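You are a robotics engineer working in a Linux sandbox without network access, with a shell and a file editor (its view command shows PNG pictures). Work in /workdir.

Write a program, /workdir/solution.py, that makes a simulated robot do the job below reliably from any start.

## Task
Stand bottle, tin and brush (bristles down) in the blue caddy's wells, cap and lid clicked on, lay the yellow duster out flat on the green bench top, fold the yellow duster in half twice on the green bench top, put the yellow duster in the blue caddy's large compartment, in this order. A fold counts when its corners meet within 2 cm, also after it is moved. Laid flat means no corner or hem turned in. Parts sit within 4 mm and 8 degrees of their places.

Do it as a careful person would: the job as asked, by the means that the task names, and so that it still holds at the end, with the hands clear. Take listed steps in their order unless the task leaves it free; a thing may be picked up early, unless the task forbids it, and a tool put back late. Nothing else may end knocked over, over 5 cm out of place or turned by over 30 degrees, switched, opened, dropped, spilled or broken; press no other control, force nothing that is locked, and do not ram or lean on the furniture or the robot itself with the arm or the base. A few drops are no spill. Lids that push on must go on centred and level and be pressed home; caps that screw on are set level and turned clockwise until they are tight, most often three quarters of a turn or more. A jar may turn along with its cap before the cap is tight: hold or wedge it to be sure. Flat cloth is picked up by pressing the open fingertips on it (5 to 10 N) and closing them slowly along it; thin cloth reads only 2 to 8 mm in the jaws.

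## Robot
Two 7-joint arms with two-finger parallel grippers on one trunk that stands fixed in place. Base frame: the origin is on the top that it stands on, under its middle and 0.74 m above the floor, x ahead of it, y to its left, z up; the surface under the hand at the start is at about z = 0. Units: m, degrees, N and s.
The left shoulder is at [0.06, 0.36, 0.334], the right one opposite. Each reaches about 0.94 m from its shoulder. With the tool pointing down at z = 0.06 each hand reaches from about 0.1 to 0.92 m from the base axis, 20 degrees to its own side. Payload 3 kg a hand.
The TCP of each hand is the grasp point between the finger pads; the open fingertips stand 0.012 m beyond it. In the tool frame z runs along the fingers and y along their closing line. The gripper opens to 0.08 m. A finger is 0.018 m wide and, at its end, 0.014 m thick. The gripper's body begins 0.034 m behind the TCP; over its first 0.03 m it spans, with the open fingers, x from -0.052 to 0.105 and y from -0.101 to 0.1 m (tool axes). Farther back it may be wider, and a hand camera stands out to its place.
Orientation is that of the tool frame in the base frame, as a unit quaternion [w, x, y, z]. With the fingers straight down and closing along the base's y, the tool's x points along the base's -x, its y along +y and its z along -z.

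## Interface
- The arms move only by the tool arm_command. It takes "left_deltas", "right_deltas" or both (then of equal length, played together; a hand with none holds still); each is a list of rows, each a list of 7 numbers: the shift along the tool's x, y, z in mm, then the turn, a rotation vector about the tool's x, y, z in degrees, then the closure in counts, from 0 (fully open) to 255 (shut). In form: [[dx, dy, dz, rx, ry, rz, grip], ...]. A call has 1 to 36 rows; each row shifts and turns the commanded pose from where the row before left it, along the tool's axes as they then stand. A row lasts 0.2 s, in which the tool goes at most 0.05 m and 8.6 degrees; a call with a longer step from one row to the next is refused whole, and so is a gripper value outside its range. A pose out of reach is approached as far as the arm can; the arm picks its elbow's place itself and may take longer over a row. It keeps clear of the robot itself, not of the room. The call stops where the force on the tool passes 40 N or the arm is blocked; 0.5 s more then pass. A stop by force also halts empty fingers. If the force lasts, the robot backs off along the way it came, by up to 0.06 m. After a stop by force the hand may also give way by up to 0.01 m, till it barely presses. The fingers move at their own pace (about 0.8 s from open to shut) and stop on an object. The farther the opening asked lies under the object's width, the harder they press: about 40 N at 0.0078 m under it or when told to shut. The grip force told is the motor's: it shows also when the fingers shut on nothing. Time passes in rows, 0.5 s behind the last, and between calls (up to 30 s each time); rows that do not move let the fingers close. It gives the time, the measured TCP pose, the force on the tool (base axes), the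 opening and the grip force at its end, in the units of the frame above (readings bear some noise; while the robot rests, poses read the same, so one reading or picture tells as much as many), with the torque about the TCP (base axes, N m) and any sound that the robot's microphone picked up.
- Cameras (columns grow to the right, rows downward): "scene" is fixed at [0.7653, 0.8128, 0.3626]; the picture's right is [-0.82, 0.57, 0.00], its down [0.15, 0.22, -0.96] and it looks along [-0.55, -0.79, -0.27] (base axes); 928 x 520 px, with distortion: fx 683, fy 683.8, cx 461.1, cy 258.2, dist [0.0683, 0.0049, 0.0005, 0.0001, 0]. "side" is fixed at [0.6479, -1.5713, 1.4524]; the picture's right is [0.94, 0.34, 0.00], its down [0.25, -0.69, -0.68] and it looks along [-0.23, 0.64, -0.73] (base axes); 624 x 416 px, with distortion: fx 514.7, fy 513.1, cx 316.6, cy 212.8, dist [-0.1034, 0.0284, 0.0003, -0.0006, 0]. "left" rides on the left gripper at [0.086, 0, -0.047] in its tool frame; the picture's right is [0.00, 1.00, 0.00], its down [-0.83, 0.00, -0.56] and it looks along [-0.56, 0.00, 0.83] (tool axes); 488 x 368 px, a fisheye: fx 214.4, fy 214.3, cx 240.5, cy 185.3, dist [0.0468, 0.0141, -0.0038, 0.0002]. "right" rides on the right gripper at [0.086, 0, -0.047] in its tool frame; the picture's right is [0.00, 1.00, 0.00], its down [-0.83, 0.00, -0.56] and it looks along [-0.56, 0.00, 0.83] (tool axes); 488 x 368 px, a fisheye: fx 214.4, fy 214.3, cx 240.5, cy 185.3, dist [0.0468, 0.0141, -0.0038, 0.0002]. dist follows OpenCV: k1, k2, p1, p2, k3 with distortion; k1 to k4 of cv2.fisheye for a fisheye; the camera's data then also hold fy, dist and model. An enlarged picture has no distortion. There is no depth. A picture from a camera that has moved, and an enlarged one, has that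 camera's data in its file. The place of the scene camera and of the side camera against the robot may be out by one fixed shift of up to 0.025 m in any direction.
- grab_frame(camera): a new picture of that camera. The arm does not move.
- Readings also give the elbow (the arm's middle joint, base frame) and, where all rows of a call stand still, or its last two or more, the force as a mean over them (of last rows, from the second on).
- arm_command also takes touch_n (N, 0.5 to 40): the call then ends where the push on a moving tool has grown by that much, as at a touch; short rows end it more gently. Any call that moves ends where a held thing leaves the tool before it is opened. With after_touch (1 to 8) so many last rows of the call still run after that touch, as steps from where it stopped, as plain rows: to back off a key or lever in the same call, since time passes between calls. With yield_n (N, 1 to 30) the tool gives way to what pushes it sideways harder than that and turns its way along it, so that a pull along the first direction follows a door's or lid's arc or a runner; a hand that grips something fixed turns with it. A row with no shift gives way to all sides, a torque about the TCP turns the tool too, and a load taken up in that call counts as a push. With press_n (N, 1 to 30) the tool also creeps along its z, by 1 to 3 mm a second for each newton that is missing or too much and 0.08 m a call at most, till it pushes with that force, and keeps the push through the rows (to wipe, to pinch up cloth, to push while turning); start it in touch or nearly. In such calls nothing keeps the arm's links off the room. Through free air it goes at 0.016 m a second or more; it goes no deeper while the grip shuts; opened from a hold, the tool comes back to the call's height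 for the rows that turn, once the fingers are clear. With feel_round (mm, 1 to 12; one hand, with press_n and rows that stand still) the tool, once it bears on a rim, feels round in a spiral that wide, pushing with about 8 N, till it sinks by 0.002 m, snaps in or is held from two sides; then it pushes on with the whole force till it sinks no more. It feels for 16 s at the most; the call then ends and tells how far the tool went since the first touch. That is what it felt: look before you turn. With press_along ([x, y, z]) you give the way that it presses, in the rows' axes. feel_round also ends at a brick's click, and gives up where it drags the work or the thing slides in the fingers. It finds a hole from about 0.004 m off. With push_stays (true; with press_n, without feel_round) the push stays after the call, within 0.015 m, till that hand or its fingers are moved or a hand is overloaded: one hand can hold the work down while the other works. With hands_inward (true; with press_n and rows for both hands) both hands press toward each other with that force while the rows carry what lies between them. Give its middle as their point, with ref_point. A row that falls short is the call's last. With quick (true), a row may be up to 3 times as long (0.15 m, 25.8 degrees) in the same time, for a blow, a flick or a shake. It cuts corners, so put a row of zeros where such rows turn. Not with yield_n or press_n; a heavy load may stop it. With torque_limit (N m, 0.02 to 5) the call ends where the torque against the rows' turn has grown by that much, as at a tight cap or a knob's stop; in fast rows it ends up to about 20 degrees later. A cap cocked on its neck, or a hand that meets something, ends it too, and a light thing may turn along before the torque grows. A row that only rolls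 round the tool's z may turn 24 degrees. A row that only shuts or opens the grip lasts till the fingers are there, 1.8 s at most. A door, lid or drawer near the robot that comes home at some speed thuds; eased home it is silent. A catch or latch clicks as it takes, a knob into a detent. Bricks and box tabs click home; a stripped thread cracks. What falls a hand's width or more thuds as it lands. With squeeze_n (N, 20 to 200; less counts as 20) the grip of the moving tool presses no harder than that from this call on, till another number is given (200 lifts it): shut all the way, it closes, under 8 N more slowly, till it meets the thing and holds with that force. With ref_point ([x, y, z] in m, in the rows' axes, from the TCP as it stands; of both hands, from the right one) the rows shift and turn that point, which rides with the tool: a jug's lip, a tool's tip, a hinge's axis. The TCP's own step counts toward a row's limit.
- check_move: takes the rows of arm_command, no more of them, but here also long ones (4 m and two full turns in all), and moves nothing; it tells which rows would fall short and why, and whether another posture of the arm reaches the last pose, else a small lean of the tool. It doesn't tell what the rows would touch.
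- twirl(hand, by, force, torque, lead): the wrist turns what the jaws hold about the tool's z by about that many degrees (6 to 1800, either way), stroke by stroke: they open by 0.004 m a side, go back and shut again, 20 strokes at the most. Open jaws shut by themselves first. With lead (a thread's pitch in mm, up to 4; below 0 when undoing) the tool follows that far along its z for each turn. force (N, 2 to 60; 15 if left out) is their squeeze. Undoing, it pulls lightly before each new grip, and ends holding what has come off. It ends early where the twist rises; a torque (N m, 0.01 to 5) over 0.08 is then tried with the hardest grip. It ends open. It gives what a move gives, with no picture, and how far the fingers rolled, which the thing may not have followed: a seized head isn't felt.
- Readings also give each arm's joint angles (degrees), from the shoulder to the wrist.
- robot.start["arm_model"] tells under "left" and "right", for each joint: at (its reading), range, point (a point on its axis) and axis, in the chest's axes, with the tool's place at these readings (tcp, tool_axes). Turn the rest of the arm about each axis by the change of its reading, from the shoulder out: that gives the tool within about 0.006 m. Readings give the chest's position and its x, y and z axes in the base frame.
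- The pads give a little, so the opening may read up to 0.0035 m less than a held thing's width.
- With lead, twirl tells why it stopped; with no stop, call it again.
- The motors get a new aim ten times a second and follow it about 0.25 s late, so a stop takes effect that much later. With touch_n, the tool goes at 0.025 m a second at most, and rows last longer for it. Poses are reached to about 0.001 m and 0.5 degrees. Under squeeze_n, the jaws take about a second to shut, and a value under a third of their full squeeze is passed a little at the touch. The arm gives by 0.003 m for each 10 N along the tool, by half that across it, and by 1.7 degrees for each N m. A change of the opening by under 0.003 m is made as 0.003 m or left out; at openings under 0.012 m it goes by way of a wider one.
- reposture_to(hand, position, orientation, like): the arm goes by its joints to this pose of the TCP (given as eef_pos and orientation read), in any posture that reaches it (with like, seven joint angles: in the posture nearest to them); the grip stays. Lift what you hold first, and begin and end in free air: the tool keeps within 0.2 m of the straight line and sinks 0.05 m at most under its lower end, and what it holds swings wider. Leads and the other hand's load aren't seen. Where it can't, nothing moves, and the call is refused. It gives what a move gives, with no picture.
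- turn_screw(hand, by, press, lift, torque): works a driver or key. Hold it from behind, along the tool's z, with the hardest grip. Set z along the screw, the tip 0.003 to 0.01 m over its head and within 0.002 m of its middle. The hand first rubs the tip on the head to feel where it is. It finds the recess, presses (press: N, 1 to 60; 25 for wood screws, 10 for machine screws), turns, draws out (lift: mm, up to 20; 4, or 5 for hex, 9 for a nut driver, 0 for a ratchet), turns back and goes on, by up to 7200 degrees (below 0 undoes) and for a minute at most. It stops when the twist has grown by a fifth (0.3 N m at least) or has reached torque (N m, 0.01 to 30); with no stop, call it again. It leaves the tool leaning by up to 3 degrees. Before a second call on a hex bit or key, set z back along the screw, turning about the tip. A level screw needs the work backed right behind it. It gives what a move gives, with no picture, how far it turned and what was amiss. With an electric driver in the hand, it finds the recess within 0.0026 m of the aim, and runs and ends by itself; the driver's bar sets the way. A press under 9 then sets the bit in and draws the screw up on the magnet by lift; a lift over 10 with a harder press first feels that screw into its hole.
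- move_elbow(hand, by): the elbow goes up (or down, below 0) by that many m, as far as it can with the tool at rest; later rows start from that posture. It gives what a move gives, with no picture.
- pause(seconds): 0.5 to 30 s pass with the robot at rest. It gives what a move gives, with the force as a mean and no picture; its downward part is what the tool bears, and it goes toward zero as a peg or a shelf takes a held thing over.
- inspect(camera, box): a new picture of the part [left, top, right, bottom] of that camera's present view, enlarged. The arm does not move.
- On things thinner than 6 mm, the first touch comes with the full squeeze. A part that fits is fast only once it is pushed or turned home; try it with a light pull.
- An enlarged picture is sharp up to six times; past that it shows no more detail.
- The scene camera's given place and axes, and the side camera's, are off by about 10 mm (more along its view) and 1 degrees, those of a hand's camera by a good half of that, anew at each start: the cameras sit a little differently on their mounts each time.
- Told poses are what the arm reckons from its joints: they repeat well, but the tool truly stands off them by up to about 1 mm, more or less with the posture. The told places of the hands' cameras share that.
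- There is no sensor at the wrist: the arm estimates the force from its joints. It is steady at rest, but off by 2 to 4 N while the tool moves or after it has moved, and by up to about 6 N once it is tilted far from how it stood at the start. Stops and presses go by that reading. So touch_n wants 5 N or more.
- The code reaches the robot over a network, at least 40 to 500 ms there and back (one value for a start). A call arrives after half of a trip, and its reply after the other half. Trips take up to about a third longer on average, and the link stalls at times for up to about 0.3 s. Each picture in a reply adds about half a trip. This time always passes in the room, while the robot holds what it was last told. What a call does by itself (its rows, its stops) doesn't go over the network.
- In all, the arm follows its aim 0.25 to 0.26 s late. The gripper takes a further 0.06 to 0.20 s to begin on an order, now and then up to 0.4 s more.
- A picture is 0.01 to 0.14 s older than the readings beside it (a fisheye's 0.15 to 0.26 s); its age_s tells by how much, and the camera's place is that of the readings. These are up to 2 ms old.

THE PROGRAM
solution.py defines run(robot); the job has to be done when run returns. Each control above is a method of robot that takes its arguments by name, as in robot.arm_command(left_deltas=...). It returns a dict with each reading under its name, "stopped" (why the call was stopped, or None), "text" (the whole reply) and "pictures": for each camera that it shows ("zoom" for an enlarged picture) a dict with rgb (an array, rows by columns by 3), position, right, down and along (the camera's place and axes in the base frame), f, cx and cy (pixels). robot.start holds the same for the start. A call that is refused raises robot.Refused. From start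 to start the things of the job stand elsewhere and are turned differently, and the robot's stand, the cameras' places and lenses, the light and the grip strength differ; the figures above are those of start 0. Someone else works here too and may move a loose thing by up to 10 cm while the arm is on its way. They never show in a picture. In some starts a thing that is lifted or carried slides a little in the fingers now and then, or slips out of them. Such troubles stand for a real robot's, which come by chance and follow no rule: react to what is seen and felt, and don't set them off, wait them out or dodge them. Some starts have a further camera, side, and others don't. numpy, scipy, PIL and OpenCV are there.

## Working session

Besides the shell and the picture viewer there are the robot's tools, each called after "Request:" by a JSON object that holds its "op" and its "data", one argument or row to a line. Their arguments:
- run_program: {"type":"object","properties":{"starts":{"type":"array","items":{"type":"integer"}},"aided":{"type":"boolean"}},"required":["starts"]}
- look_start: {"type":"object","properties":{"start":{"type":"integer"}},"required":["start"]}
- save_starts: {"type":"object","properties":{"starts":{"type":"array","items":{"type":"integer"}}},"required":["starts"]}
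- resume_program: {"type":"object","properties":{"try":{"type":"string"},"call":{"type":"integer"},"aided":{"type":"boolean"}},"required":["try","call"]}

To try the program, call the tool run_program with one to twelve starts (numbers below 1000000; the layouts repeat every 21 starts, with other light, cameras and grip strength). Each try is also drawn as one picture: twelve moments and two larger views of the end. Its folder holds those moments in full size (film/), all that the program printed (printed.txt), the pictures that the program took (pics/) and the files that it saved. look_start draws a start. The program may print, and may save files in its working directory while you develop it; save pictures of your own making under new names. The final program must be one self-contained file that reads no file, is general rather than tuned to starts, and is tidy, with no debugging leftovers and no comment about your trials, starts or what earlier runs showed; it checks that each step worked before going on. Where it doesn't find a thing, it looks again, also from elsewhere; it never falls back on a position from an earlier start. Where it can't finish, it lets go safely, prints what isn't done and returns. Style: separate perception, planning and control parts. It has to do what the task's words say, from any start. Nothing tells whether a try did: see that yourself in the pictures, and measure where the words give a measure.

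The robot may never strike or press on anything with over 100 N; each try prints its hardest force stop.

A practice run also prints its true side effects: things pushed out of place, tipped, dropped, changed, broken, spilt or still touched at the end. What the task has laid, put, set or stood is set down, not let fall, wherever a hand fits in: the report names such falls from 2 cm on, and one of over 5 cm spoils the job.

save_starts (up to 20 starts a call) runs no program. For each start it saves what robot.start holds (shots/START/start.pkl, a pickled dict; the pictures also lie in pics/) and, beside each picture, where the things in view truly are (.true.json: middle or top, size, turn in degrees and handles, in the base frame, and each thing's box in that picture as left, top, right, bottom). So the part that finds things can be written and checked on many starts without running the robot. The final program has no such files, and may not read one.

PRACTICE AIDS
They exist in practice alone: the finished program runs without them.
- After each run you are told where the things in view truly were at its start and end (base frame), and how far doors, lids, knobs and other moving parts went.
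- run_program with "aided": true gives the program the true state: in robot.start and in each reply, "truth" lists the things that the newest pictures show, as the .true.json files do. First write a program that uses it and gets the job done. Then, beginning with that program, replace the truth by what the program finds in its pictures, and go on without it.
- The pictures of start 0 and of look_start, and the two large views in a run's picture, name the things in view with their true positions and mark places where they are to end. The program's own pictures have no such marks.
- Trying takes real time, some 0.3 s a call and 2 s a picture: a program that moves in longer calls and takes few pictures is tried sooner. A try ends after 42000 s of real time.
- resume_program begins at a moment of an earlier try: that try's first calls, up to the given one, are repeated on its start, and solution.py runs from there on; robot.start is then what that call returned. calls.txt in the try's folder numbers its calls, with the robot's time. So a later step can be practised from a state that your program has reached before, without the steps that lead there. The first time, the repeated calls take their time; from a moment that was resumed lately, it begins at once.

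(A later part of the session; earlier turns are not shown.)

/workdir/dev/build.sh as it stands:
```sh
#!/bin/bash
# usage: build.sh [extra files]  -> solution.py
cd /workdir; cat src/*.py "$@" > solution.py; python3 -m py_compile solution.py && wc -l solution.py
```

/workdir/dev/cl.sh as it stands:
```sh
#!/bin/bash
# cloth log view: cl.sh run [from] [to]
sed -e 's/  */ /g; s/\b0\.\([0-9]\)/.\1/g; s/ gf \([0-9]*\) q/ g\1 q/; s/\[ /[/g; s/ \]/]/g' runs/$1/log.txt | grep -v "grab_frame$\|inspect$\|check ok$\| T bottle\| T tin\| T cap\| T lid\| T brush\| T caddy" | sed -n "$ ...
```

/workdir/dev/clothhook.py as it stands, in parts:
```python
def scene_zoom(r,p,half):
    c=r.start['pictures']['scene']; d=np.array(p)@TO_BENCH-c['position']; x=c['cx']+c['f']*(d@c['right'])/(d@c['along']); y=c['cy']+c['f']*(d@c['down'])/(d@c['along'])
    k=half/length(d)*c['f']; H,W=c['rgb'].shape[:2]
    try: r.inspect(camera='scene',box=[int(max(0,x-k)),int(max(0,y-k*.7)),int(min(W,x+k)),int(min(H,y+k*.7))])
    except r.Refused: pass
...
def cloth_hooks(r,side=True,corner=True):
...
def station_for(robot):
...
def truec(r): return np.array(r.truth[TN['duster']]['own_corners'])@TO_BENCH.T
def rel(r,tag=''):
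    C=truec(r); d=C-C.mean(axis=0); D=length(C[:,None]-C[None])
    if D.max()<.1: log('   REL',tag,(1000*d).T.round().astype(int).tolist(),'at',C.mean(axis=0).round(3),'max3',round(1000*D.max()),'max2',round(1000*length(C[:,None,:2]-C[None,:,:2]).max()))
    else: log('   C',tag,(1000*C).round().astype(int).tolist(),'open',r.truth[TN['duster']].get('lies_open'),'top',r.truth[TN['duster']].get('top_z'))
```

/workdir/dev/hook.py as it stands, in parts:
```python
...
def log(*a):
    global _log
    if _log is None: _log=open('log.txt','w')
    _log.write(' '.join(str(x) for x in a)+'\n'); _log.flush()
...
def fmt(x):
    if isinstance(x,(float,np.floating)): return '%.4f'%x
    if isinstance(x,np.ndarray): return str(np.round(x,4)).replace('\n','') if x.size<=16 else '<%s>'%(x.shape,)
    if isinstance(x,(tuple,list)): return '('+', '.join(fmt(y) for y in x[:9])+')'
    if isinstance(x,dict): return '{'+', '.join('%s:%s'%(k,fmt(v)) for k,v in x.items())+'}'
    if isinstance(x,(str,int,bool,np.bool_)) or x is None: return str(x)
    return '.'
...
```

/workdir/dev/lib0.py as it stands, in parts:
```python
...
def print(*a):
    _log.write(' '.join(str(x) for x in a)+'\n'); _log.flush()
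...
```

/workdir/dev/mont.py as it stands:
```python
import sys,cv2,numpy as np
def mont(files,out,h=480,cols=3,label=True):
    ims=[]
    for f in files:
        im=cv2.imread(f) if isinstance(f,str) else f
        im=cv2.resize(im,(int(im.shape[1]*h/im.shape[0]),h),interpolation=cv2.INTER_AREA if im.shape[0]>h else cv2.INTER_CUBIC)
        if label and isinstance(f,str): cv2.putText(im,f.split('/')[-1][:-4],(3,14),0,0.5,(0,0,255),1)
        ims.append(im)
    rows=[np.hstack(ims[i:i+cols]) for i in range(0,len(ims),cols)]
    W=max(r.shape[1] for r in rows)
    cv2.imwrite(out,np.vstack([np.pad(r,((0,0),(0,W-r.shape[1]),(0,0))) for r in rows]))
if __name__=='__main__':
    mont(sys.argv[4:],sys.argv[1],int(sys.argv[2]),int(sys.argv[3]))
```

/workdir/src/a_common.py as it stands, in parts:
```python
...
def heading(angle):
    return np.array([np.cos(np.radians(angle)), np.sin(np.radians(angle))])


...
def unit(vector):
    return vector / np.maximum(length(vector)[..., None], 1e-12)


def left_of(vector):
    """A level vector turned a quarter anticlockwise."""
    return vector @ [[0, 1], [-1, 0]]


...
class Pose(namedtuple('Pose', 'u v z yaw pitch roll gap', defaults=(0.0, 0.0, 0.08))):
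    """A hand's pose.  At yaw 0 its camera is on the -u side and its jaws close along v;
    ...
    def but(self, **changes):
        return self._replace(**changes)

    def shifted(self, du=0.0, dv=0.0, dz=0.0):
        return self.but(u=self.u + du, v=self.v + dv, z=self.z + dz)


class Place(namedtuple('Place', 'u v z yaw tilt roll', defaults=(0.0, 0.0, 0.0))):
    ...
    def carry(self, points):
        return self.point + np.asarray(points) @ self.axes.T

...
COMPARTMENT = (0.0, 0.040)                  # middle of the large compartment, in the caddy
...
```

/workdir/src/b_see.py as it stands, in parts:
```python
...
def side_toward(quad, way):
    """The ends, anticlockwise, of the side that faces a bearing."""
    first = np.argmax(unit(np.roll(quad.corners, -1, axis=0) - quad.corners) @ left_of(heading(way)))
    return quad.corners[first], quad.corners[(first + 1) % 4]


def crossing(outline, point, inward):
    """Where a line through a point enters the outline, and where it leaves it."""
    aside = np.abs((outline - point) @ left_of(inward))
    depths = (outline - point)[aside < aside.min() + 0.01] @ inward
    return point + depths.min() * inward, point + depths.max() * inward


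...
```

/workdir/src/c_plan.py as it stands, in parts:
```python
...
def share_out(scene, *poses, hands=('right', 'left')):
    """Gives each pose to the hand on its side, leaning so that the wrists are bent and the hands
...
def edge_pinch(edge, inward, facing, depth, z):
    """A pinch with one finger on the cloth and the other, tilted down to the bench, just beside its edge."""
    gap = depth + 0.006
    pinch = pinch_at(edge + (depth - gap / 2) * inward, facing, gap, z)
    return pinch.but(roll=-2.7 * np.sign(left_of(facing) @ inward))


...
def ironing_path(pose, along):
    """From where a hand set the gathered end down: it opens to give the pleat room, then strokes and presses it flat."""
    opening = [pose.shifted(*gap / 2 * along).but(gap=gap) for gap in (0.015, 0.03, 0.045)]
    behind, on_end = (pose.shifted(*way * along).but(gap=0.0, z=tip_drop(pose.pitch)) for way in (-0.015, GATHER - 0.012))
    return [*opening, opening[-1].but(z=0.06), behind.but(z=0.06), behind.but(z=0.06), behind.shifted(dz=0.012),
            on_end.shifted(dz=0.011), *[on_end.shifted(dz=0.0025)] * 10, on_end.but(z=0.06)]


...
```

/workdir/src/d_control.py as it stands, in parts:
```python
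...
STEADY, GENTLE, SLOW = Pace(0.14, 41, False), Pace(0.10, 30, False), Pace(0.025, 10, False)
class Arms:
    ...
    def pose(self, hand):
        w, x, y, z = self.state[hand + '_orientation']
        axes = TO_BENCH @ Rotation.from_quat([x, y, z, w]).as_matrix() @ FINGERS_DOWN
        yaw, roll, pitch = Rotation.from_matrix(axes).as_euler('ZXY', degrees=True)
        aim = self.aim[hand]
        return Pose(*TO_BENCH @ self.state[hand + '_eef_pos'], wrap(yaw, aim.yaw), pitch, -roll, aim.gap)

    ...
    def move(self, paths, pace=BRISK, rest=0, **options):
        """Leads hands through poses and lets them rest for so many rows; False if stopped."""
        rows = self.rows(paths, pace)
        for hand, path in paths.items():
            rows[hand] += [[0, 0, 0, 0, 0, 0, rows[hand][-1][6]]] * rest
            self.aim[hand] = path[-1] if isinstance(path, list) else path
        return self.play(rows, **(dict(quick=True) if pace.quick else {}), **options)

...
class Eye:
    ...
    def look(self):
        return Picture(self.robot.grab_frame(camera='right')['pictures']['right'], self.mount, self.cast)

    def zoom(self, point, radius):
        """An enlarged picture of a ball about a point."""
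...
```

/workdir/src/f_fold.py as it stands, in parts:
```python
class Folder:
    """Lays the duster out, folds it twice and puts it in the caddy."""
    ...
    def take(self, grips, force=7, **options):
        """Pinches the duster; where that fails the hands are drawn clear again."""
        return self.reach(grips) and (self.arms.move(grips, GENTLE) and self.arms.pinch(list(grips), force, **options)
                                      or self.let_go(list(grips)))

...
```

View /workdir/my/m1.png

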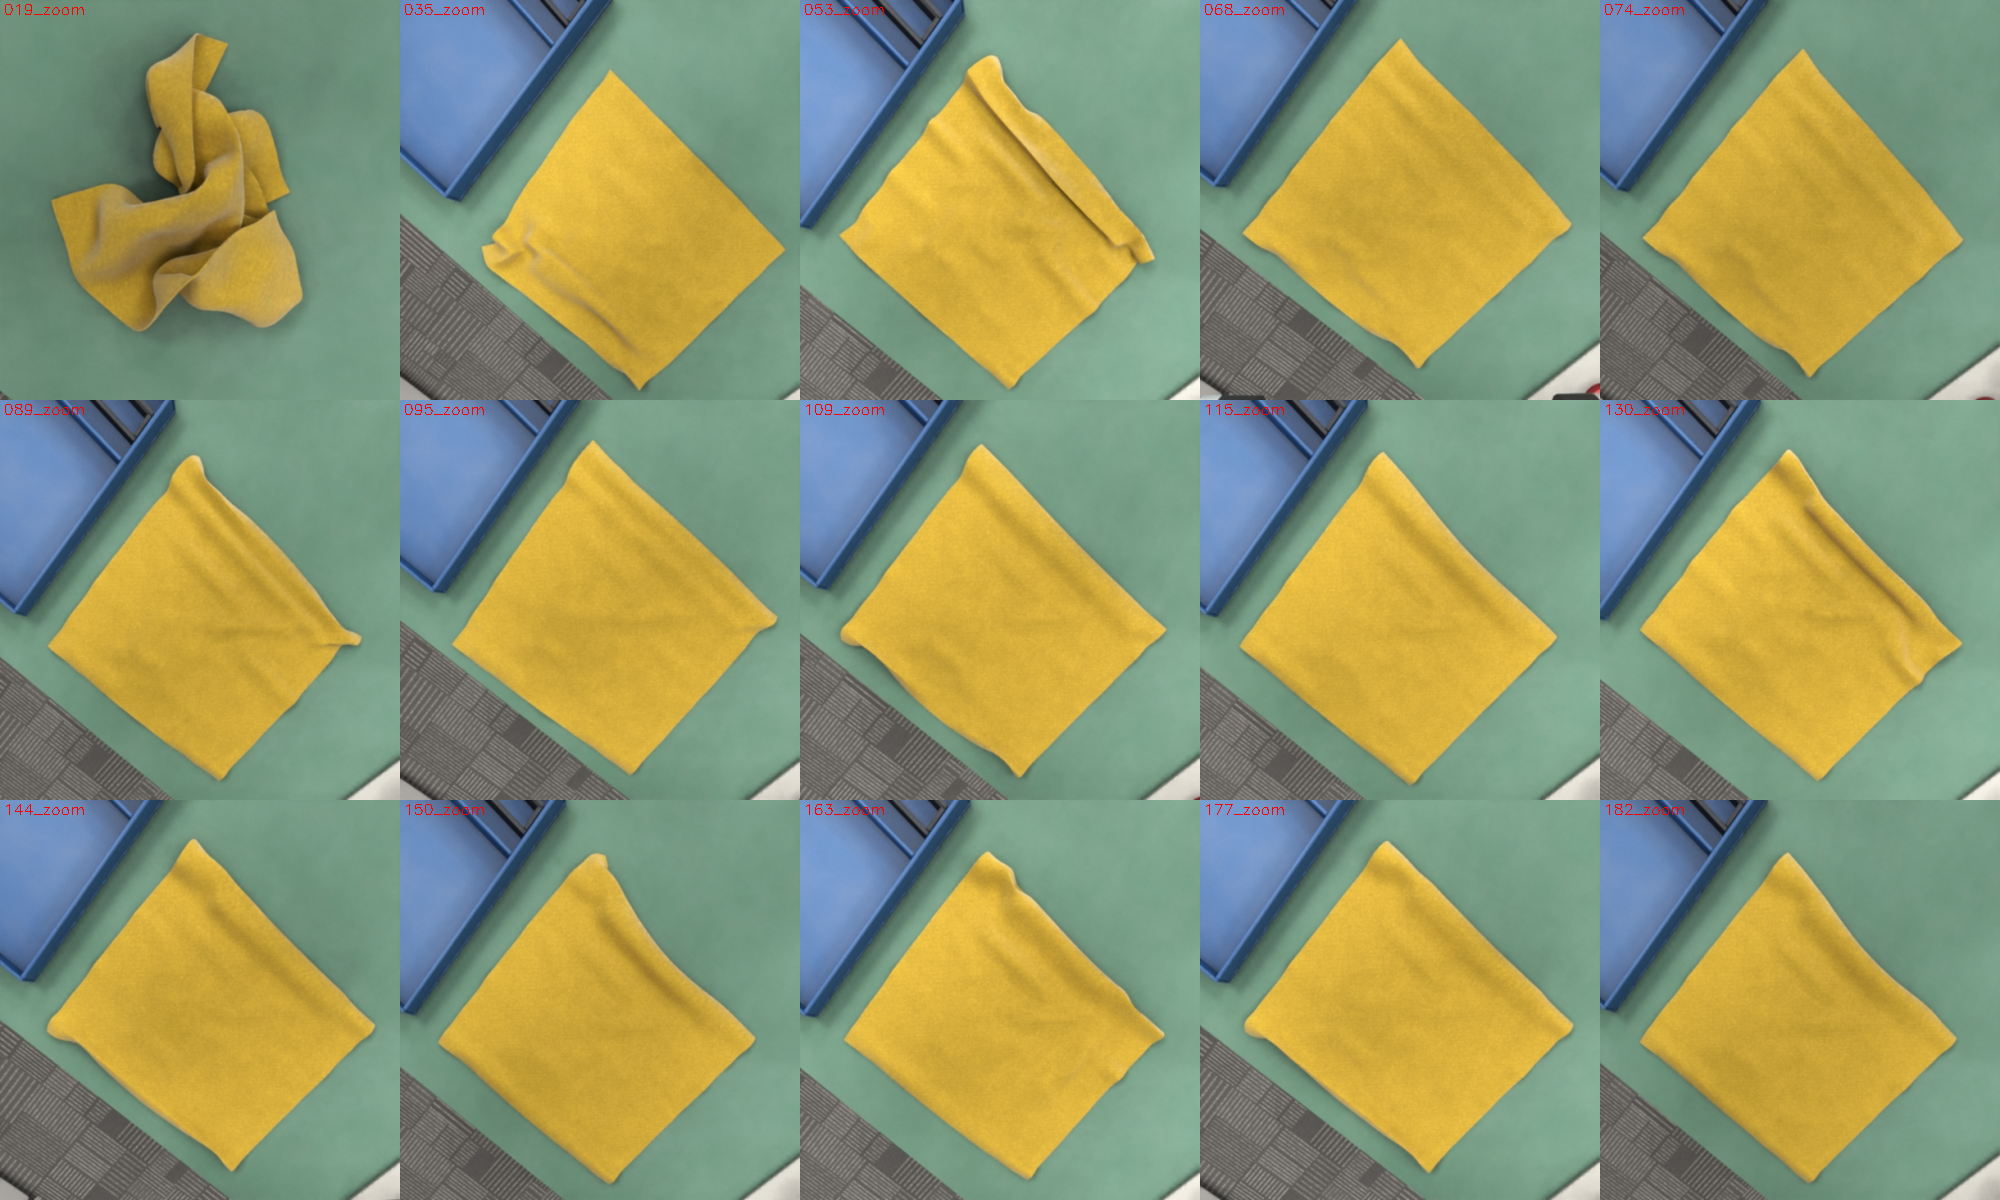

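```bash
cd /workdir; bash dev/cl.sh 057_start10 | sed -e 's/ w[0-9]* / /' | tail -32 | cut -c1-150; bash dev/cl.sh 057_start11 | grep -B4 -A1 "STOP" | cut -c1-150; python3 dev/mont.py my/m1.png 480 4 $(ls runs/057_start10/pics/*zoom.png | sed -n '5,18p')
```

```text
 #68 t120.2 l [.177 .3234 .0603] [-91.5 -4.6 -.3] F [-0. -1. 0.] gap .0 g32 q [-19 21 48 154 -40 17 -69]
 #68 t120.2 r [.1728 .2118 .0607] [88.5 4.6 .1] F [-2. -0. 0.] gap .0 g32 q [57 17 4 145 0 23 17]
 T duster [[.165, .191, .013], [.159, .193, .007], [.16, .198, .002], [.165, .195, .002]] open .27 .017
<< fold_again True
>> stow (.)
 #69 t122.7 l [.1005 .5403 .2196] [-35. 0. .3] F [0. -0. -1.] gap .0801 g0 q [-114 31 118 152 -36 50 -46]
 #69 t122.7 r [.2737 .3157 .3253] [132.5 20.1 -.4] F [-0. -1. 0.] gap .0794 g0 q [50 7 1 109 -12 81 -32]
 REL [[3, -3, -3, 3], [-3, -1, 4, 1], [7, 1, -4, -4]] at [.162 .194 .006] max3 14 max2 9
 QUAD [[.159, .194], [.309, .189], [.309, .336], [.165, .338]] sides [150. 147. 145. 144.] dent 4 skew 0
 #72 t125.2 r [.1315 .2568 .1255] [132.5 19.9 .3] F [-2. -0. 1.] gap .0794 g0 q [60 19 6 124 -11 56 -13]
 = in_compartment [] False
>> take (., {right:(.2982, .3021, .0210, 89.8710, 0, -2.7000, .0380)}, 8)
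 #75 t127.6 r [.2986 .3023 .0599] [89.9 .1 -2.8] F [-0. -0. 2.] gap .0378 g0 q [45 24 0 134 8 23 -7]
 = duster_is_gone [] False
 #77 t128.8 r [.298 .3023 .021] [89.9 .1 -2.8] F [-2. -1. 1.] gap .0378 g0 q [45 30 0 132 8 19 -8]
 #78 t131.3 r [.287 .3034 .0147] [89.9 -.3 -2.5] F [2. -2. 8.] gap .015 g5 q [46 31 0 132 8 17 -6]
 T duster [[.168, .192, .013], [.161, .193, .007], [.162, .197, .002], [.167, .195, .002]] open .25 .019
 #79 t132.8 r [.2809 .3026 .0147] [89.7 -.3 -2.5] F [-1. -1. 6.] gap .0084 g39 q [47 31 0 132 8 17 -5]
 T duster [[.168, .187, .014], [.161, .187, .007], [.161, .192, .002], [.167, .19, .002]] open .23 .02
<< take True
 #80 t138.2 r [.685 .3137 .0336] [96.3 5.2 -25.1] F [-0. -1. 2.] gap .0032 g17 q [2 55 4 77 10 71 -53]
 T duster [[.563, .208, .019], [.54, .218, .018], [.539, .216, .007], [.542, .214, .006]] open .26 .037
 #81 t140.0 r [.7031 .3192 .0734] [96.3 5.3 -25.2] F [-0. -1. 1.] gap .0343 g0 q [1 54 4 72 10 77 -52]
 T duster [[.563, .208, .019], [.54, .218, .017], [.539, .216, .007], [.542, .214, .006]] open .27 .022
 #82 t141.8 l [.1 .5404 .2202] [-35.1 .1 -.3] F [-0. -1. 1.] gap .0801 g0 q [-114 31 119 153 -37 49 -46]
 #82 t141.8 r [.6059 .3437 .3269] [101.9 19.9 .2] F [0. -1. -1.] gap .0801 g0 q [19 26 2 81 -13 89 -35]
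 #83 t143.0 swing r [.6064 .3435 .326] [101.9 19.9 .1] F [-2. -1. -1.] gap .0801 g0 q [30 27 -14 81 -6 88 -38]
 REL [[17, -6, -7, -4], [-6, 4, 2, 0], [7, 5, -5, -6]] at [.546 .214 .012] max3 28 max2 25
 QUAD [[.54, .216], [.693, .207], [.696, .342], [.554, .359]] sides [153. 136. 143. 143.] dent 9 skew -5
 #86 t145.3 r [.5416 .2938 .1263] [101.8 19.9 .2] F [-1. -2. -0.] gap .0801 g0 q [34 28 -12 111 -7 58 -30]
 = in_compartment [] True
<< stow True
 #54 t109.2 w507 l [.1832 .1595 .0603] [-.1 5.3 -.2] F [-1. -1. -1.] gap .0 g21 q [15 22 43 147 -33 26 42]
 #54 t109.2 w507 r [.4279 .1498 .0601] [-180. -15. .1] F [2. 0. 1.] gap .0 g23 q [41 13 -16 152 41 27 -148]
 #55 t110.9 w516 l [.1865 .1598 .0144] [-.2 4.9 .2] F [-3. -1. -1.] gap .0 g21 q [23 29 32 144 -43 21 48]
 #55 t110.9 w516 r [.4282 .1502 .0162] [-179.9 -14.9 -.1] F [-1. 1. 2.] gap .0 g24 q [38 22 -10 148 51 23 -156]
 STOP stopped in row 5 (right hand): the force on the tool passed its limit at 40 N (the readings are from
 T duster [[.462, .416, .006], [.453, .124, .001], [.159, .132, .001], [.177, .415, .001]] open .97 .015
--
 #96 t178.5 w848 l [.2155 .1259 .016] [.8 5.1 -0.] F [-2. -1. -2.] gap .0496 g0 q [-58 -42 132 134 62 38 -20]
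 #96 t178.5 w848 r [.4303 .131 .0174] [-178.8 -15.1 -.1] F [1. 1. 3.] gap .05 g0 q [38 20 -12 150 52 23 -160]
 #97 t181.5 w869 l [.2157 .1269 .0142] [.9 4.5 -.5] F [0. -3. -1.] gap .0136 g0 q [-58 -42 132 134 62 37 -20]
 #97 t181.5 w869 r [.4291 .1312 .0157] [-178.8 -14.8 .4] F [0. 2. 1.] gap .0136 g1 q [37 20 -10 151 53 22 -161]
 STOP stopped in row 8 (left hand): the held thing left the tool; the commanded pose is now the measured o
 T duster [[.47, .375, .001], [.455, .144, .004], [.171, .122, .001], [.175, .368, .001]] open .86 .026
```

View /workdir/my/m1.png

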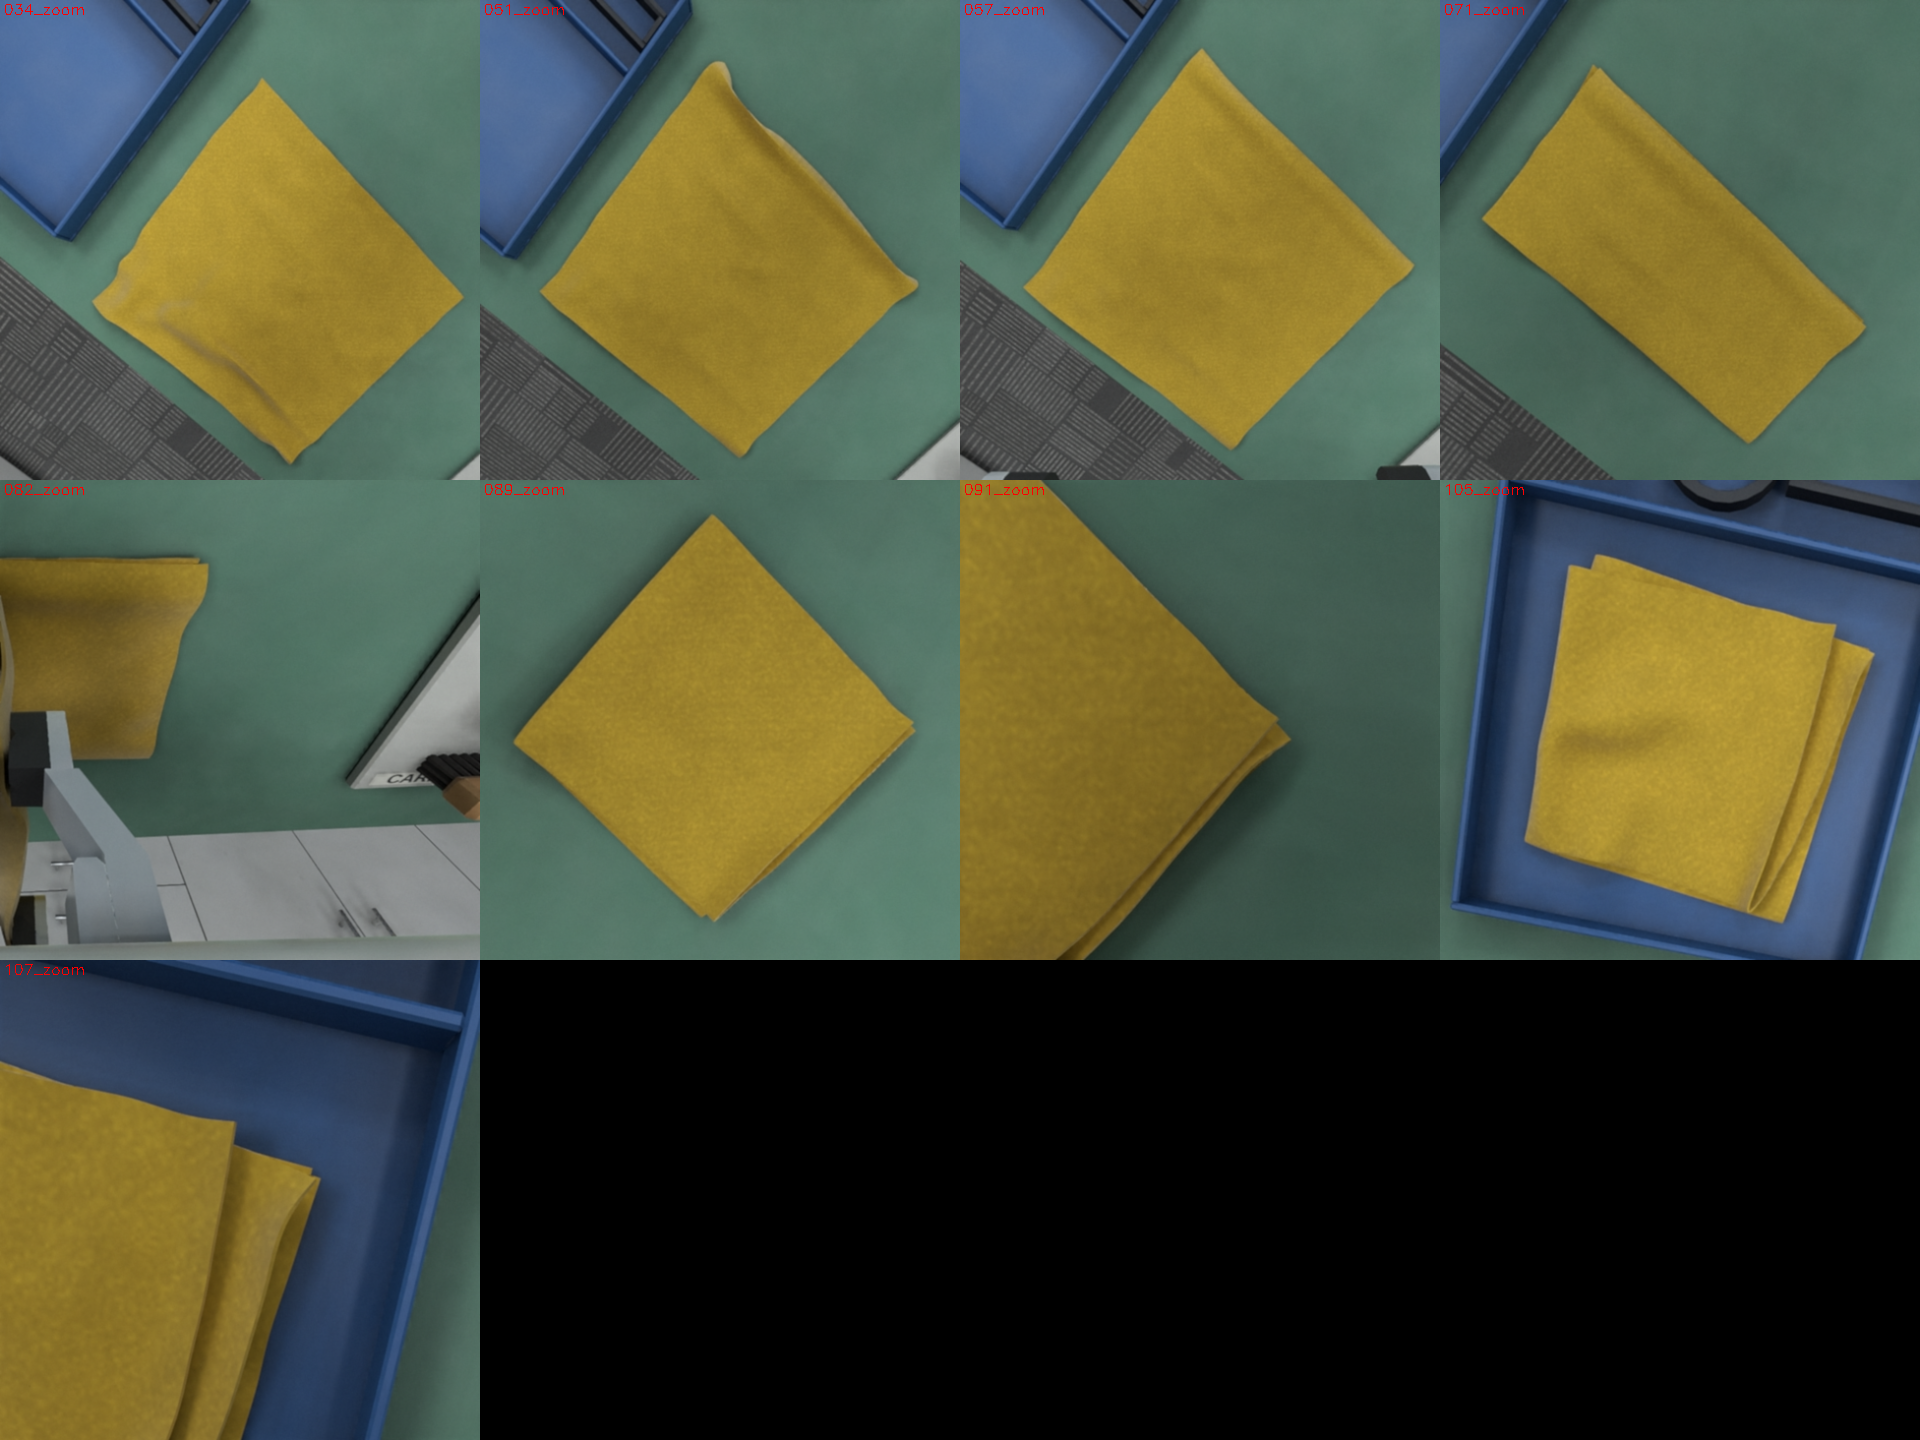

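```bash
cd /workdir; for n in 053 055 039 038; do echo == $n; bash dev/cl.sh ${n}_start8 | sed -e 's/ w[0-9]* / /' | grep "REL\|OFFS\| #.* r " | cut -c1-125 | head -24; done; python3 dev/mont.py my/m1.png 400 3 $(ls runs/053_start8/pics/*zoom.png | tail -3) $(ls runs/054_start8/pics/*zoom.png | tail -2) $(ls runs/052_start8/pics/*zoom.png | sed -n '9p')
```

```text
== 053
 REL [[2, 0, -3, 1], [-1, -1, 0, 3], [6, 6, -4, -6]] at [.166 .252 .008] max3 13 max2 6
 #1 t188.4 r [.5101 .2841 .197] [89.9 5. -24.9] F [-1. 0. -1.] gap .0036 g8 q [30 18 -15 114 25 68 -45]
 REL hang [[-21, -16, 5, 32], [12, -8, -9, 5], [8, 4, -4, -6]] at [.495 .223 .054] max3 55 max2 53
 #3 t193.2 r [.6701 .286 .0392] [90.5 5. -25.] F [-0. -0. 0.] gap .0036 g8 q [16 49 -14 88 28 68 -58]
 REL in [[-4, -6, -7, 16], [17, -1, -8, -8], [6, 7, -6, -6]] at [.548 .216 .011] max3 34 max2 32
 #5 t196.3 r [.6916 .2903 .0847] [90.4 5.1 -24.9] F [-2. 2. -2.] gap .0297 g0 q [15 47 -16 84 27 74 -58]
 REL free [[-3, -6, -7, 17], [15, 1, -8, -8], [5, 8, -6, -6]] at [.548 .216 .011] max3 32 max2 30
 #7 t199.5 r [.6083 .3447 .3264] [101.7 19.9 -.3] F [-1. 0. -2.] gap .0801 g0 q [37 29 -23 80 -2 89 -41]
 #8 t201.0 swing r [.6077 .3432 .3265] [101.7 19.9 -.2] F [1. 0. -0.] gap .0801 g0 q [31 27 -14 80 -6 88 -39]
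== 055
 REL [[2, 0, -3, 1], [-1, -2, 0, 3], [6, 6, -4, -6]] at [.166 .253 .008] max3 13 max2 5
 #2 t177.5 r [.303 .2835 .06] [85.1 .1 -3.] F [1. -1. -0.] gap .0378 g0 q [55 22 -9 137 18 22 -10]
 #3 t179.2 r [.3024 .2838 .0215] [85.2 .1 -3.] F [-0. 0. 0.] gap .0378 g0 q [53 28 -6 135 20 17 -12]
 #4 t182.2 r [.291 .2859 .0148] [85.3 -.6 -3.1] F [2. 0. 8.] gap .0137 g3 q [53 30 -5 135 21 16 -12]
 #5 t184.1 r [.2857 .2856 .0152] [85.6 -.2 -2.9] F [2. 1. 7.] gap .0036 g7 q [54 30 -6 135 20 16 -11]
 REL shut [[9, -2, -5, -1], [-5, -1, 2, 4], [2, 7, -3, -5]] at [.158 .257 .006] max3 17 max2 16
 #7 t188.1 r [.4559 .2652 .072] [89.8 5.2 -25.] F [0. 2. -0.] gap .0036 g7 q [20 26 1 124 27 49 -46]
 REL mid [[11, -2, -7, -3], [-3, -1, 0, 4], [4, 7, -4, -6]] at [.355 .207 .007] max3 20 max2 18
 #9 t192.8 r [.6695 .266 .035] [89.8 5.1 -25.1] F [-1. 2. -0.] gap .0036 g7 q [8 46 -6 93 22 64 -56]
 REL in [[13, -1, -6, -5], [-3, 2, -1, 2], [3, 8, -5, -7]] at [.546 .207 .012] max3 21 max2 19
 #10 t195.1 r [.6918 .2705 .0812] [89.8 5.2 -24.9] F [-0. 1. -0.] gap .0297 g0 q [7 44 -7 89 20 70 -55]
 REL free [[13, -1, -6, -5], [-3, 1, 0, 2], [3, 8, -4, -6]] at [.546 .207 .011] max3 21 max2 19
 #12 t198.5 r [.6074 .3422 .3256] [101.9 19.6 -0.] F [-0. 2. -2.] gap .0801 g0 q [26 26 -8 81 -8 88 -37]
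== 039
 #1 t183.9 r [.2869 .3686 .3257] [131.4 19.9 -0.] F [-1. 0. -2.] gap .0798 g0 q [45 16 6 97 -13 84 -32]
 #4 t190.0 r [.387 .3778 .0602] [-45.3 -.3 -.2] F [1. 3. 1.] gap .0498 g0 q [-3 42 40 114 -43 40 -206]
 #5 t191.5 r [.3863 .3778 .0242] [-45.4 -.2 -.1] F [0. 1. 0.] gap .0498 g0 q [0 46 36 112 -46 37 -204]
 #7 t195.7 r [.3714 .3637 .0157] [-45.2 .3 -.2] F [2. 3. 8.] gap .005 g5 q [0 46 36 115 -48 34 -201]
 #8 t197.4 r [.3714 .3637 .0157] [-45.2 .3 -.2] F [2. 3. 8.] gap .005 g5 q [0 46 36 115 -48 34 -201]
 OFFS along [-1. 5. -4. -0.] across [20. -10. -7. -4.] z [1. 4. 8. 8.] top .029
 #10 t205.2 r [.2237 .1736 .2372] [135.4 .6 -.1] F [0. 2. -1.] gap .0045 g4 q [-2 -34 59 152 36 54 -62]
 OFFS along [-5. -12. 8. 8.] across [-18. 14. -1. 3.] z [36. 43. 49. 46.] top .243
 #13 t211.5 r [.3808 .3292 .0293] [135. .4 -.1] F [-2. -0. 1.] gap .0045 g4 q [-100 -42 140 122 50 34 -87]
 OFFS along [-21. -10. 13. 17.] across [-14. 19. -2. -4.] z [5. 1. 3. 1.] top .036
 #14 t214.1 r [.4231 .3713 .0905] [134.6 .4 -.1] F [0. 1. -2.] gap .0795 g0 q [-102 -41 134 114 43 44 -84]
 #15 t216.6 r [.2774 .318 .3253] [132.4 19.8 .2] F [1. 3. -3.] gap .0795 g0 q [-59 -24 102 109 9 80 -49]
 OFFS along [-21. -10. 14. 18.] across [-13. 19. -2. -3.] z [5. 1. 3. 1.] top .029
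 #19 t222.7 r [.3574 .3726 .162] [-73.3 1.4 -.7] F [-0. 0. -0.] gap .0496 g0 q [-125 -20 164 120 9 39 -208]
 #20 t224.0 r [.3576 .3703 .1536] [-72.3 .9 -1.1] F [1. 2. -0.] gap .0496 g0 q [-124 -21 164 121 8 38 -209]
 #22 t228.1 r [.3405 .3574 .1354] [-72.5 1.1 -1.3] F [-0. 2. 1.] gap .0 g22 q [-122 -21 163 124 9 35 -208]
 #23 t229.8 r [.3406 .3574 .1356] [-72.5 1.1 -1.3] F [-0. 2. 1.] gap .0 g22 q [-122 -21 163 124 9 35 -208]
 OFFS along [-21. -10. 14. 18.] across [-13. 19. -2. -3.] z [5. 1. 3. 1.] top .029
 #25 t232.3 r [.3388 .3574 .0695] [-73.4 .4 -2.5] F [-1. 2. -1.] gap .0 g22 q [-122 -30 164 123 12 28 -208]
 OFFS along [-21. -10. 14. 18.] across [-13. 19. -2. -3.] z [5. 1. 3. 1.] top .029
 #28 t242.3 r [.6443 .3052 .0947] [135.4 .8 -.2] F [-2. -0. -1.] gap .0 g22 q [-126 -45 134 108 43 47 -105]
 #29 t244.1 r [.6795 .3415 .0391] [135.4 .9 -.2] F [-1. 0. -1.] gap .0 g22 q [-135 -56 140 94 45 48 -104]
 OFFS along [-21. -10. 14. 18.] across [-13. 19. -2. -3.] z [5. 1. 3. 1.] top .029
 #30 t246.8 r [.722 .3837 .0995] [135.2 .8 .3] F [1. 0. -3.] gap .0801 g0 q [-138 -61 133 77 46 61 -102]
== 038
 #1 t167.0 r [.1907 .262 .1707] [89.8 -.2 -.2] F [1. 5. -1.] gap .0039 g28 q [55 4 2 140 0 35 13]
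 OFFS along [13. 12. -13. -12.] across [8. -4. -7. 2.] z [23. 41. 41. 39.] top .187
 #3 t171.2 r [.2945 .262 .1121] [89.8 -.2 -.2] F [-1. 3. -2.] gap .0039 g28 q [47 11 -2 143 1 26 0]
 OFFS along [-1. 23. -14. -8.] across [10. -6. -4. 0.] z [1. 1. 4. 6.] top .128
 #5 t174.3 r [.3605 .2625 .0299] [90.2 0. -0.] F [-2. 6. -0.] gap .0039 g29 q [40 25 -2 139 3 16 -10]
 OFFS along [-8. 17. -5. -4.] across [11. -7. -4. -0.] z [1. 4. 7. 6.] top .046
 #7 t178.2 r [.4363 .2613 .0902] [90.3 0. -0.] F [1. 3. -2.] gap .0798 g0 q [33 17 -4 138 3 24 -19]
 OFFS along [-15. 10. 2. 2.] across [14. -4. -7. -3.] z [1. 4. 9. 9.] top .021
 #9 t181.9 r [.2761 .368 .3256] [132.4 19.9 -0.] F [0. 0. -1.] gap .0798 g0 q [45 16 6 97 -13 84 -32]
 OFFS along [-15. 10. 2. 2.] across [14. -4. -7. -3.] z [1. 4. 9. 9.] top .021
 #13 t187.0 r [.3888 .3023 .0599] [92.5 .1 .3] F [-1. 2. -1.] gap .0498 g0 q [37 25 -2 132 1 23 -13]
 #14 t188.4 r [.3874 .3017 .0214] [92.5 -.2 .1] F [0. -0. 0.] gap .0498 g0 q [36 30 -1 131 1 19 -13]
 #15 t192.3 r [.3671 .3029 .0158] [92. -.5 -0.] F [5. 2. 7.] gap .0078 g11 q [38 31 -1 131 2 17 -11]
 #16 t194.0 r [.3671 .3029 .0158] [92. -.5 -0.] F [5. 2. 8.] gap .0078 g11 q [38 31 -1 131 2 17 -11]
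 OFFS along [-15. 10. 3. 2.] across [13. -3. -8. -3.] z [1. 5. 9. 9.] top .024
 #18 t199.2 r [.5844 .2751 .058] [90.2 8.5 -35.2] F [-0. 1. -0.] gap .0031 g28 q [-5 43 14 98 13 69 -47]
 OFFS along [-21. -2. 16. 8.] across [12. 1. -10. -3.] z [1. 2. 14. 12.] top .073
 #20 t202.6 r [.6866 .2742 .0422] [90.1 7.6 -34.8] F [-1. 1. 0.] gap .0031 g28 q [-8 55 12 77 9 78 -50]
 OFFS along [-23. -5. 17. 11.] across [10. 1. -8. -2.] z [7. 8. 15. 15.] top .055
 #22 t205.7 r [.7113 .2806 .0789] [90.2 7.6 -34.8] F [-1. 2. -1.] gap .0342 g0 q [-8 56 11 70 9 85 -50]
 #23 t208.1 r [.6145 .3405 .3262] [100.9 20.1 -.2] F [-2. -0. -2.] gap .0798 g0 q [11 27 10 80 -16 90 -33]
 #24 t210.1 swing r [.6138 .3392 .3255] [101. 20. .1] F [-2. 1. -3.] gap .0798 g0 q [30 27 -15 81 -6 88 -39]
 OFFS along [-22. -5. 17. 11.] across [11. 1. -9. -3.] z [7. 8. 15. 15.] top .025
```

View /workdir/my/m1.png

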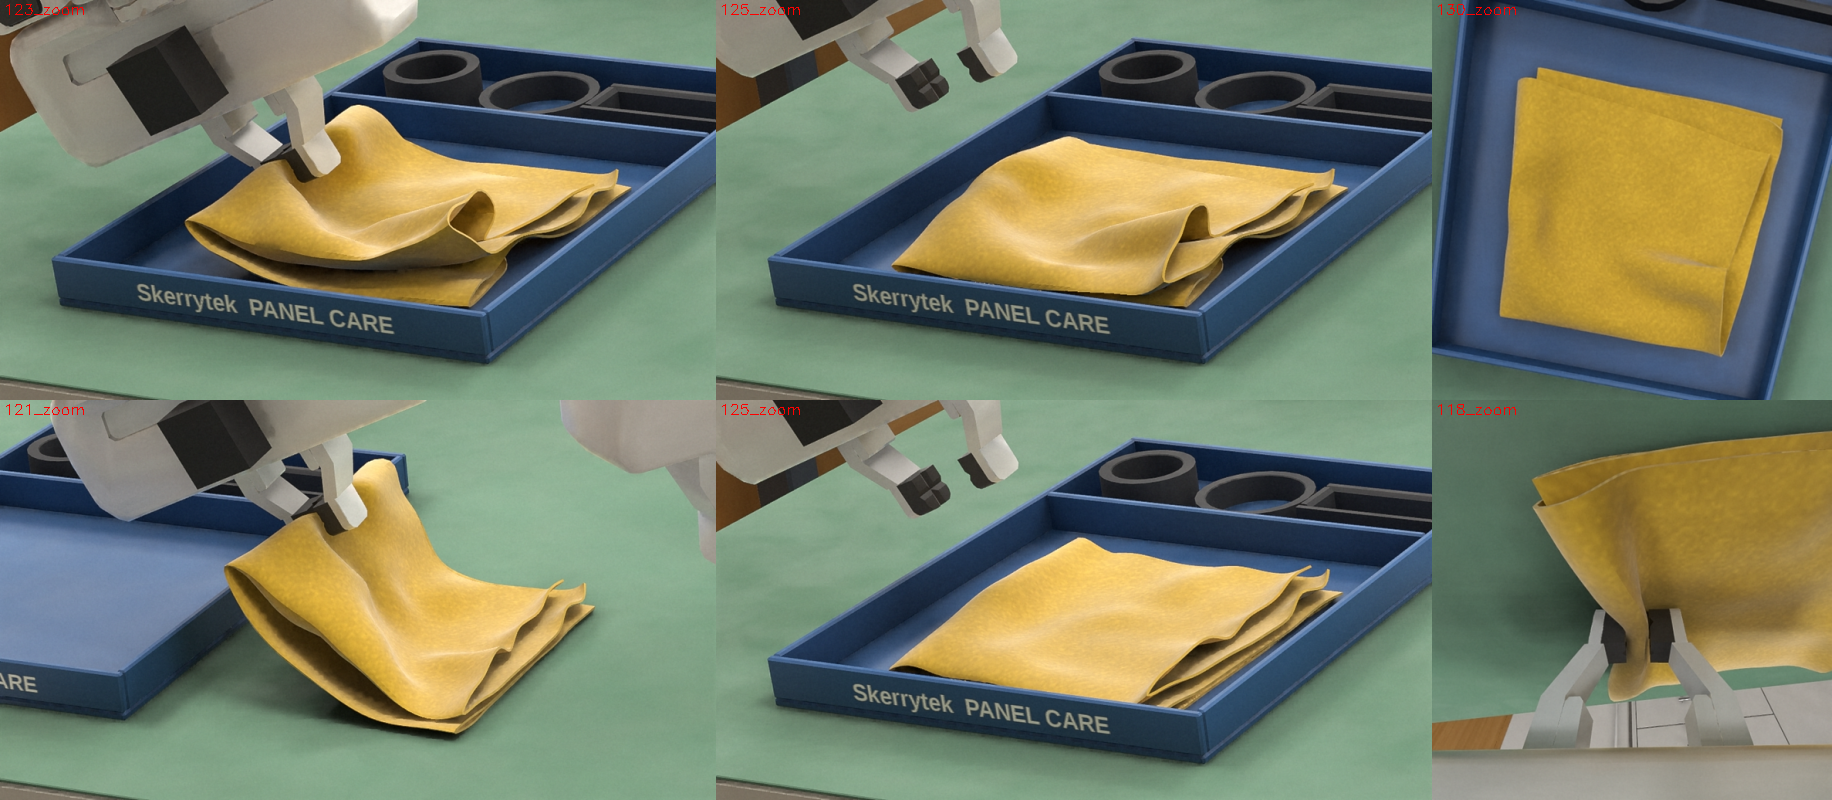

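```bash
cd /workdir
sed -n 68,76p runs/057_start10/calls.txt; cat > dev/x58.py <<'E'
def flip_in(f,r,q,hem=.06,d=.036,z=.009):
    A=f.arms; closed,hems=side_toward(q,180); ac=unit(closed-hems); inw=-left_of(ac)
    edge=crossing(f.outline,hems+hem*ac,inw)[0]
    g=share_out(f.scene,edge_pinch(edge,inw,ac,d,z)); log(fmt(g))
    f.take(g,9,sweep=inw); f.eye.zoom(A.pose('right').point,.06); rel(r,'shut')
    p=A.pose('right'); cad=f.scene.caddy; w=heading(cad.yaw); end=cad.carry([COMPARTMENT[0]+.074-d+.005,COMPARTMENT[1]+hem-.074+.006,0])[:2]
    A.move({'right':[p.shifted(*.003*inw).but(z=.03),p.shifted(*.02*inw).but(z=.06)]},GENTLE,rest=2); f.eye.zoom(A.pose('right').point-[0,0,.03],.08); rel(r,'lift')
    Q=lambda s,z: Pose(*(end-s*w),z,cad.yaw+90,max(p.pitch,5),0,0.0)
    A.move({'right':[p.shifted(*.05*inw).but(z=.11),p.shifted(*.09*inw).but(z=.145),Q(.21,.145)]},STEADY,rest=1); scene_zoom(r,A.pose('right').point-[0,0,.07],.12); rel(r,'hang')
    A.move({'right':[Q(.15,.11),Q(.10,.085),Q(.04,.05),Q(0,.032)]},GENTLE); scene_zoom(r,[.62,.28,.02],.13); rel(r,'in')
    path=[x.shifted(dz=.004) if x.z<.03 and not x.gap else x for x in ironing_path(A.pose('right'),w)]
    A.move({'right':path[:4]},GENTLE); scene_zoom(r,[.62,.28,.02],.13); rel(r,'free')
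    A.move({'right':path[4:]},GENTLE); scene_zoom(r,[.62,.28,.02],.13); rel(r,'ironed')
def run(robot):
    try:
        r,st=station_for(robot); cloth_hooks(r,False,False); f=Folder(st); A=f.arms
        q=f.look(.009,truec(r)[:,:2].mean(axis=0)+(.07,.07))
        flip_in(f,r,q); f.look(.012,np.array([.62,.28]))
    except Exception: log(traceback.format_exc()); print('crash')
E
bash dev/build.sh dev/hook.py dev/clothhook.py dev/x58.py
```

```text
68 120.2 s arm_command
69 122.7 s arm_command
70 122.8 s grab_frame
71 123.0 s inspect
72 125.2 s arm_command
73 125.3 s inspect
74 125.5 s grab_frame
75 127.6 s arm_command
76 127.7 s grab_frame
1622 solution.py
```

Request:
{"op": "resume_program", "data": {
  "try": "057_start10",
  "call": 69,
  "aided": true
}}

```text
start 10: the program ran to its end; ended at 149 s after 22 calls; force stops 0; side effects: none; picture: runs/058_start10/film.png
truly, at the start (base frame, m): spray bottle middle [0.02, 0.147, 0.051], turned 135.0 degrees; polish tin middle [0.105, 0.183, 0.025], turned 135.0 degrees; grille brush middle [0.208, 0.286, 0.025], turned 135.0 degrees; teal cap middle [0.078, 0.104, 0.02], turned 135.0 degrees; red lid middle [0.161, 0.239, 0.014], turned 135.0 degrees; yellow duster middle [0.354, -0.015, 0.019], its own corners [[0.332, -0.123, 0.001], [0.287, -0.022, 0.001], [0.302, -0.011, 0.013], [0.46, -0.025, 0.001]], 25% lying open; green bench top top [0.248, -0.177, 0.0], turned 135.0 degrees; blue caddy's large compartment top [0.636, -0.24, 0.004], turned 135.0 degrees; blue caddy middle [0.608, -0.269, 0.013], turned 135.0 degrees
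truly, at the end (base frame, m): spray bottle middle [0.02, 0.147, 0.051], turned 135.0 degrees; polish tin middle [0.105, 0.183, 0.025], turned 135.0 degrees; grille brush middle [0.208, 0.286, 0.025], turned 135.0 degrees; teal cap middle [0.078, 0.104, 0.02], turned 135.0 degrees; red lid middle [0.161, 0.239, 0.014], turned 135.0 degrees; yellow duster middle [0.618, -0.233, 0.011], its own corners [[0.648, -0.351, 0.005], [0.645, -0.35, 0.014], [0.638, -0.328, 0.012], [0.48, -0.214, 0.009]], 34% lying open; green bench top top [0.248, -0.177, 0.0], turned 135.0 degrees; blue caddy's large compartment top [0.636, -0.24, 0.004], turned 135.0 degrees; blue caddy middle [0.608, -0.269, 0.013], turned 135.0 degrees; care kit board middle [0.126, 0.204, 0.004], turned 135.0 degrees
```

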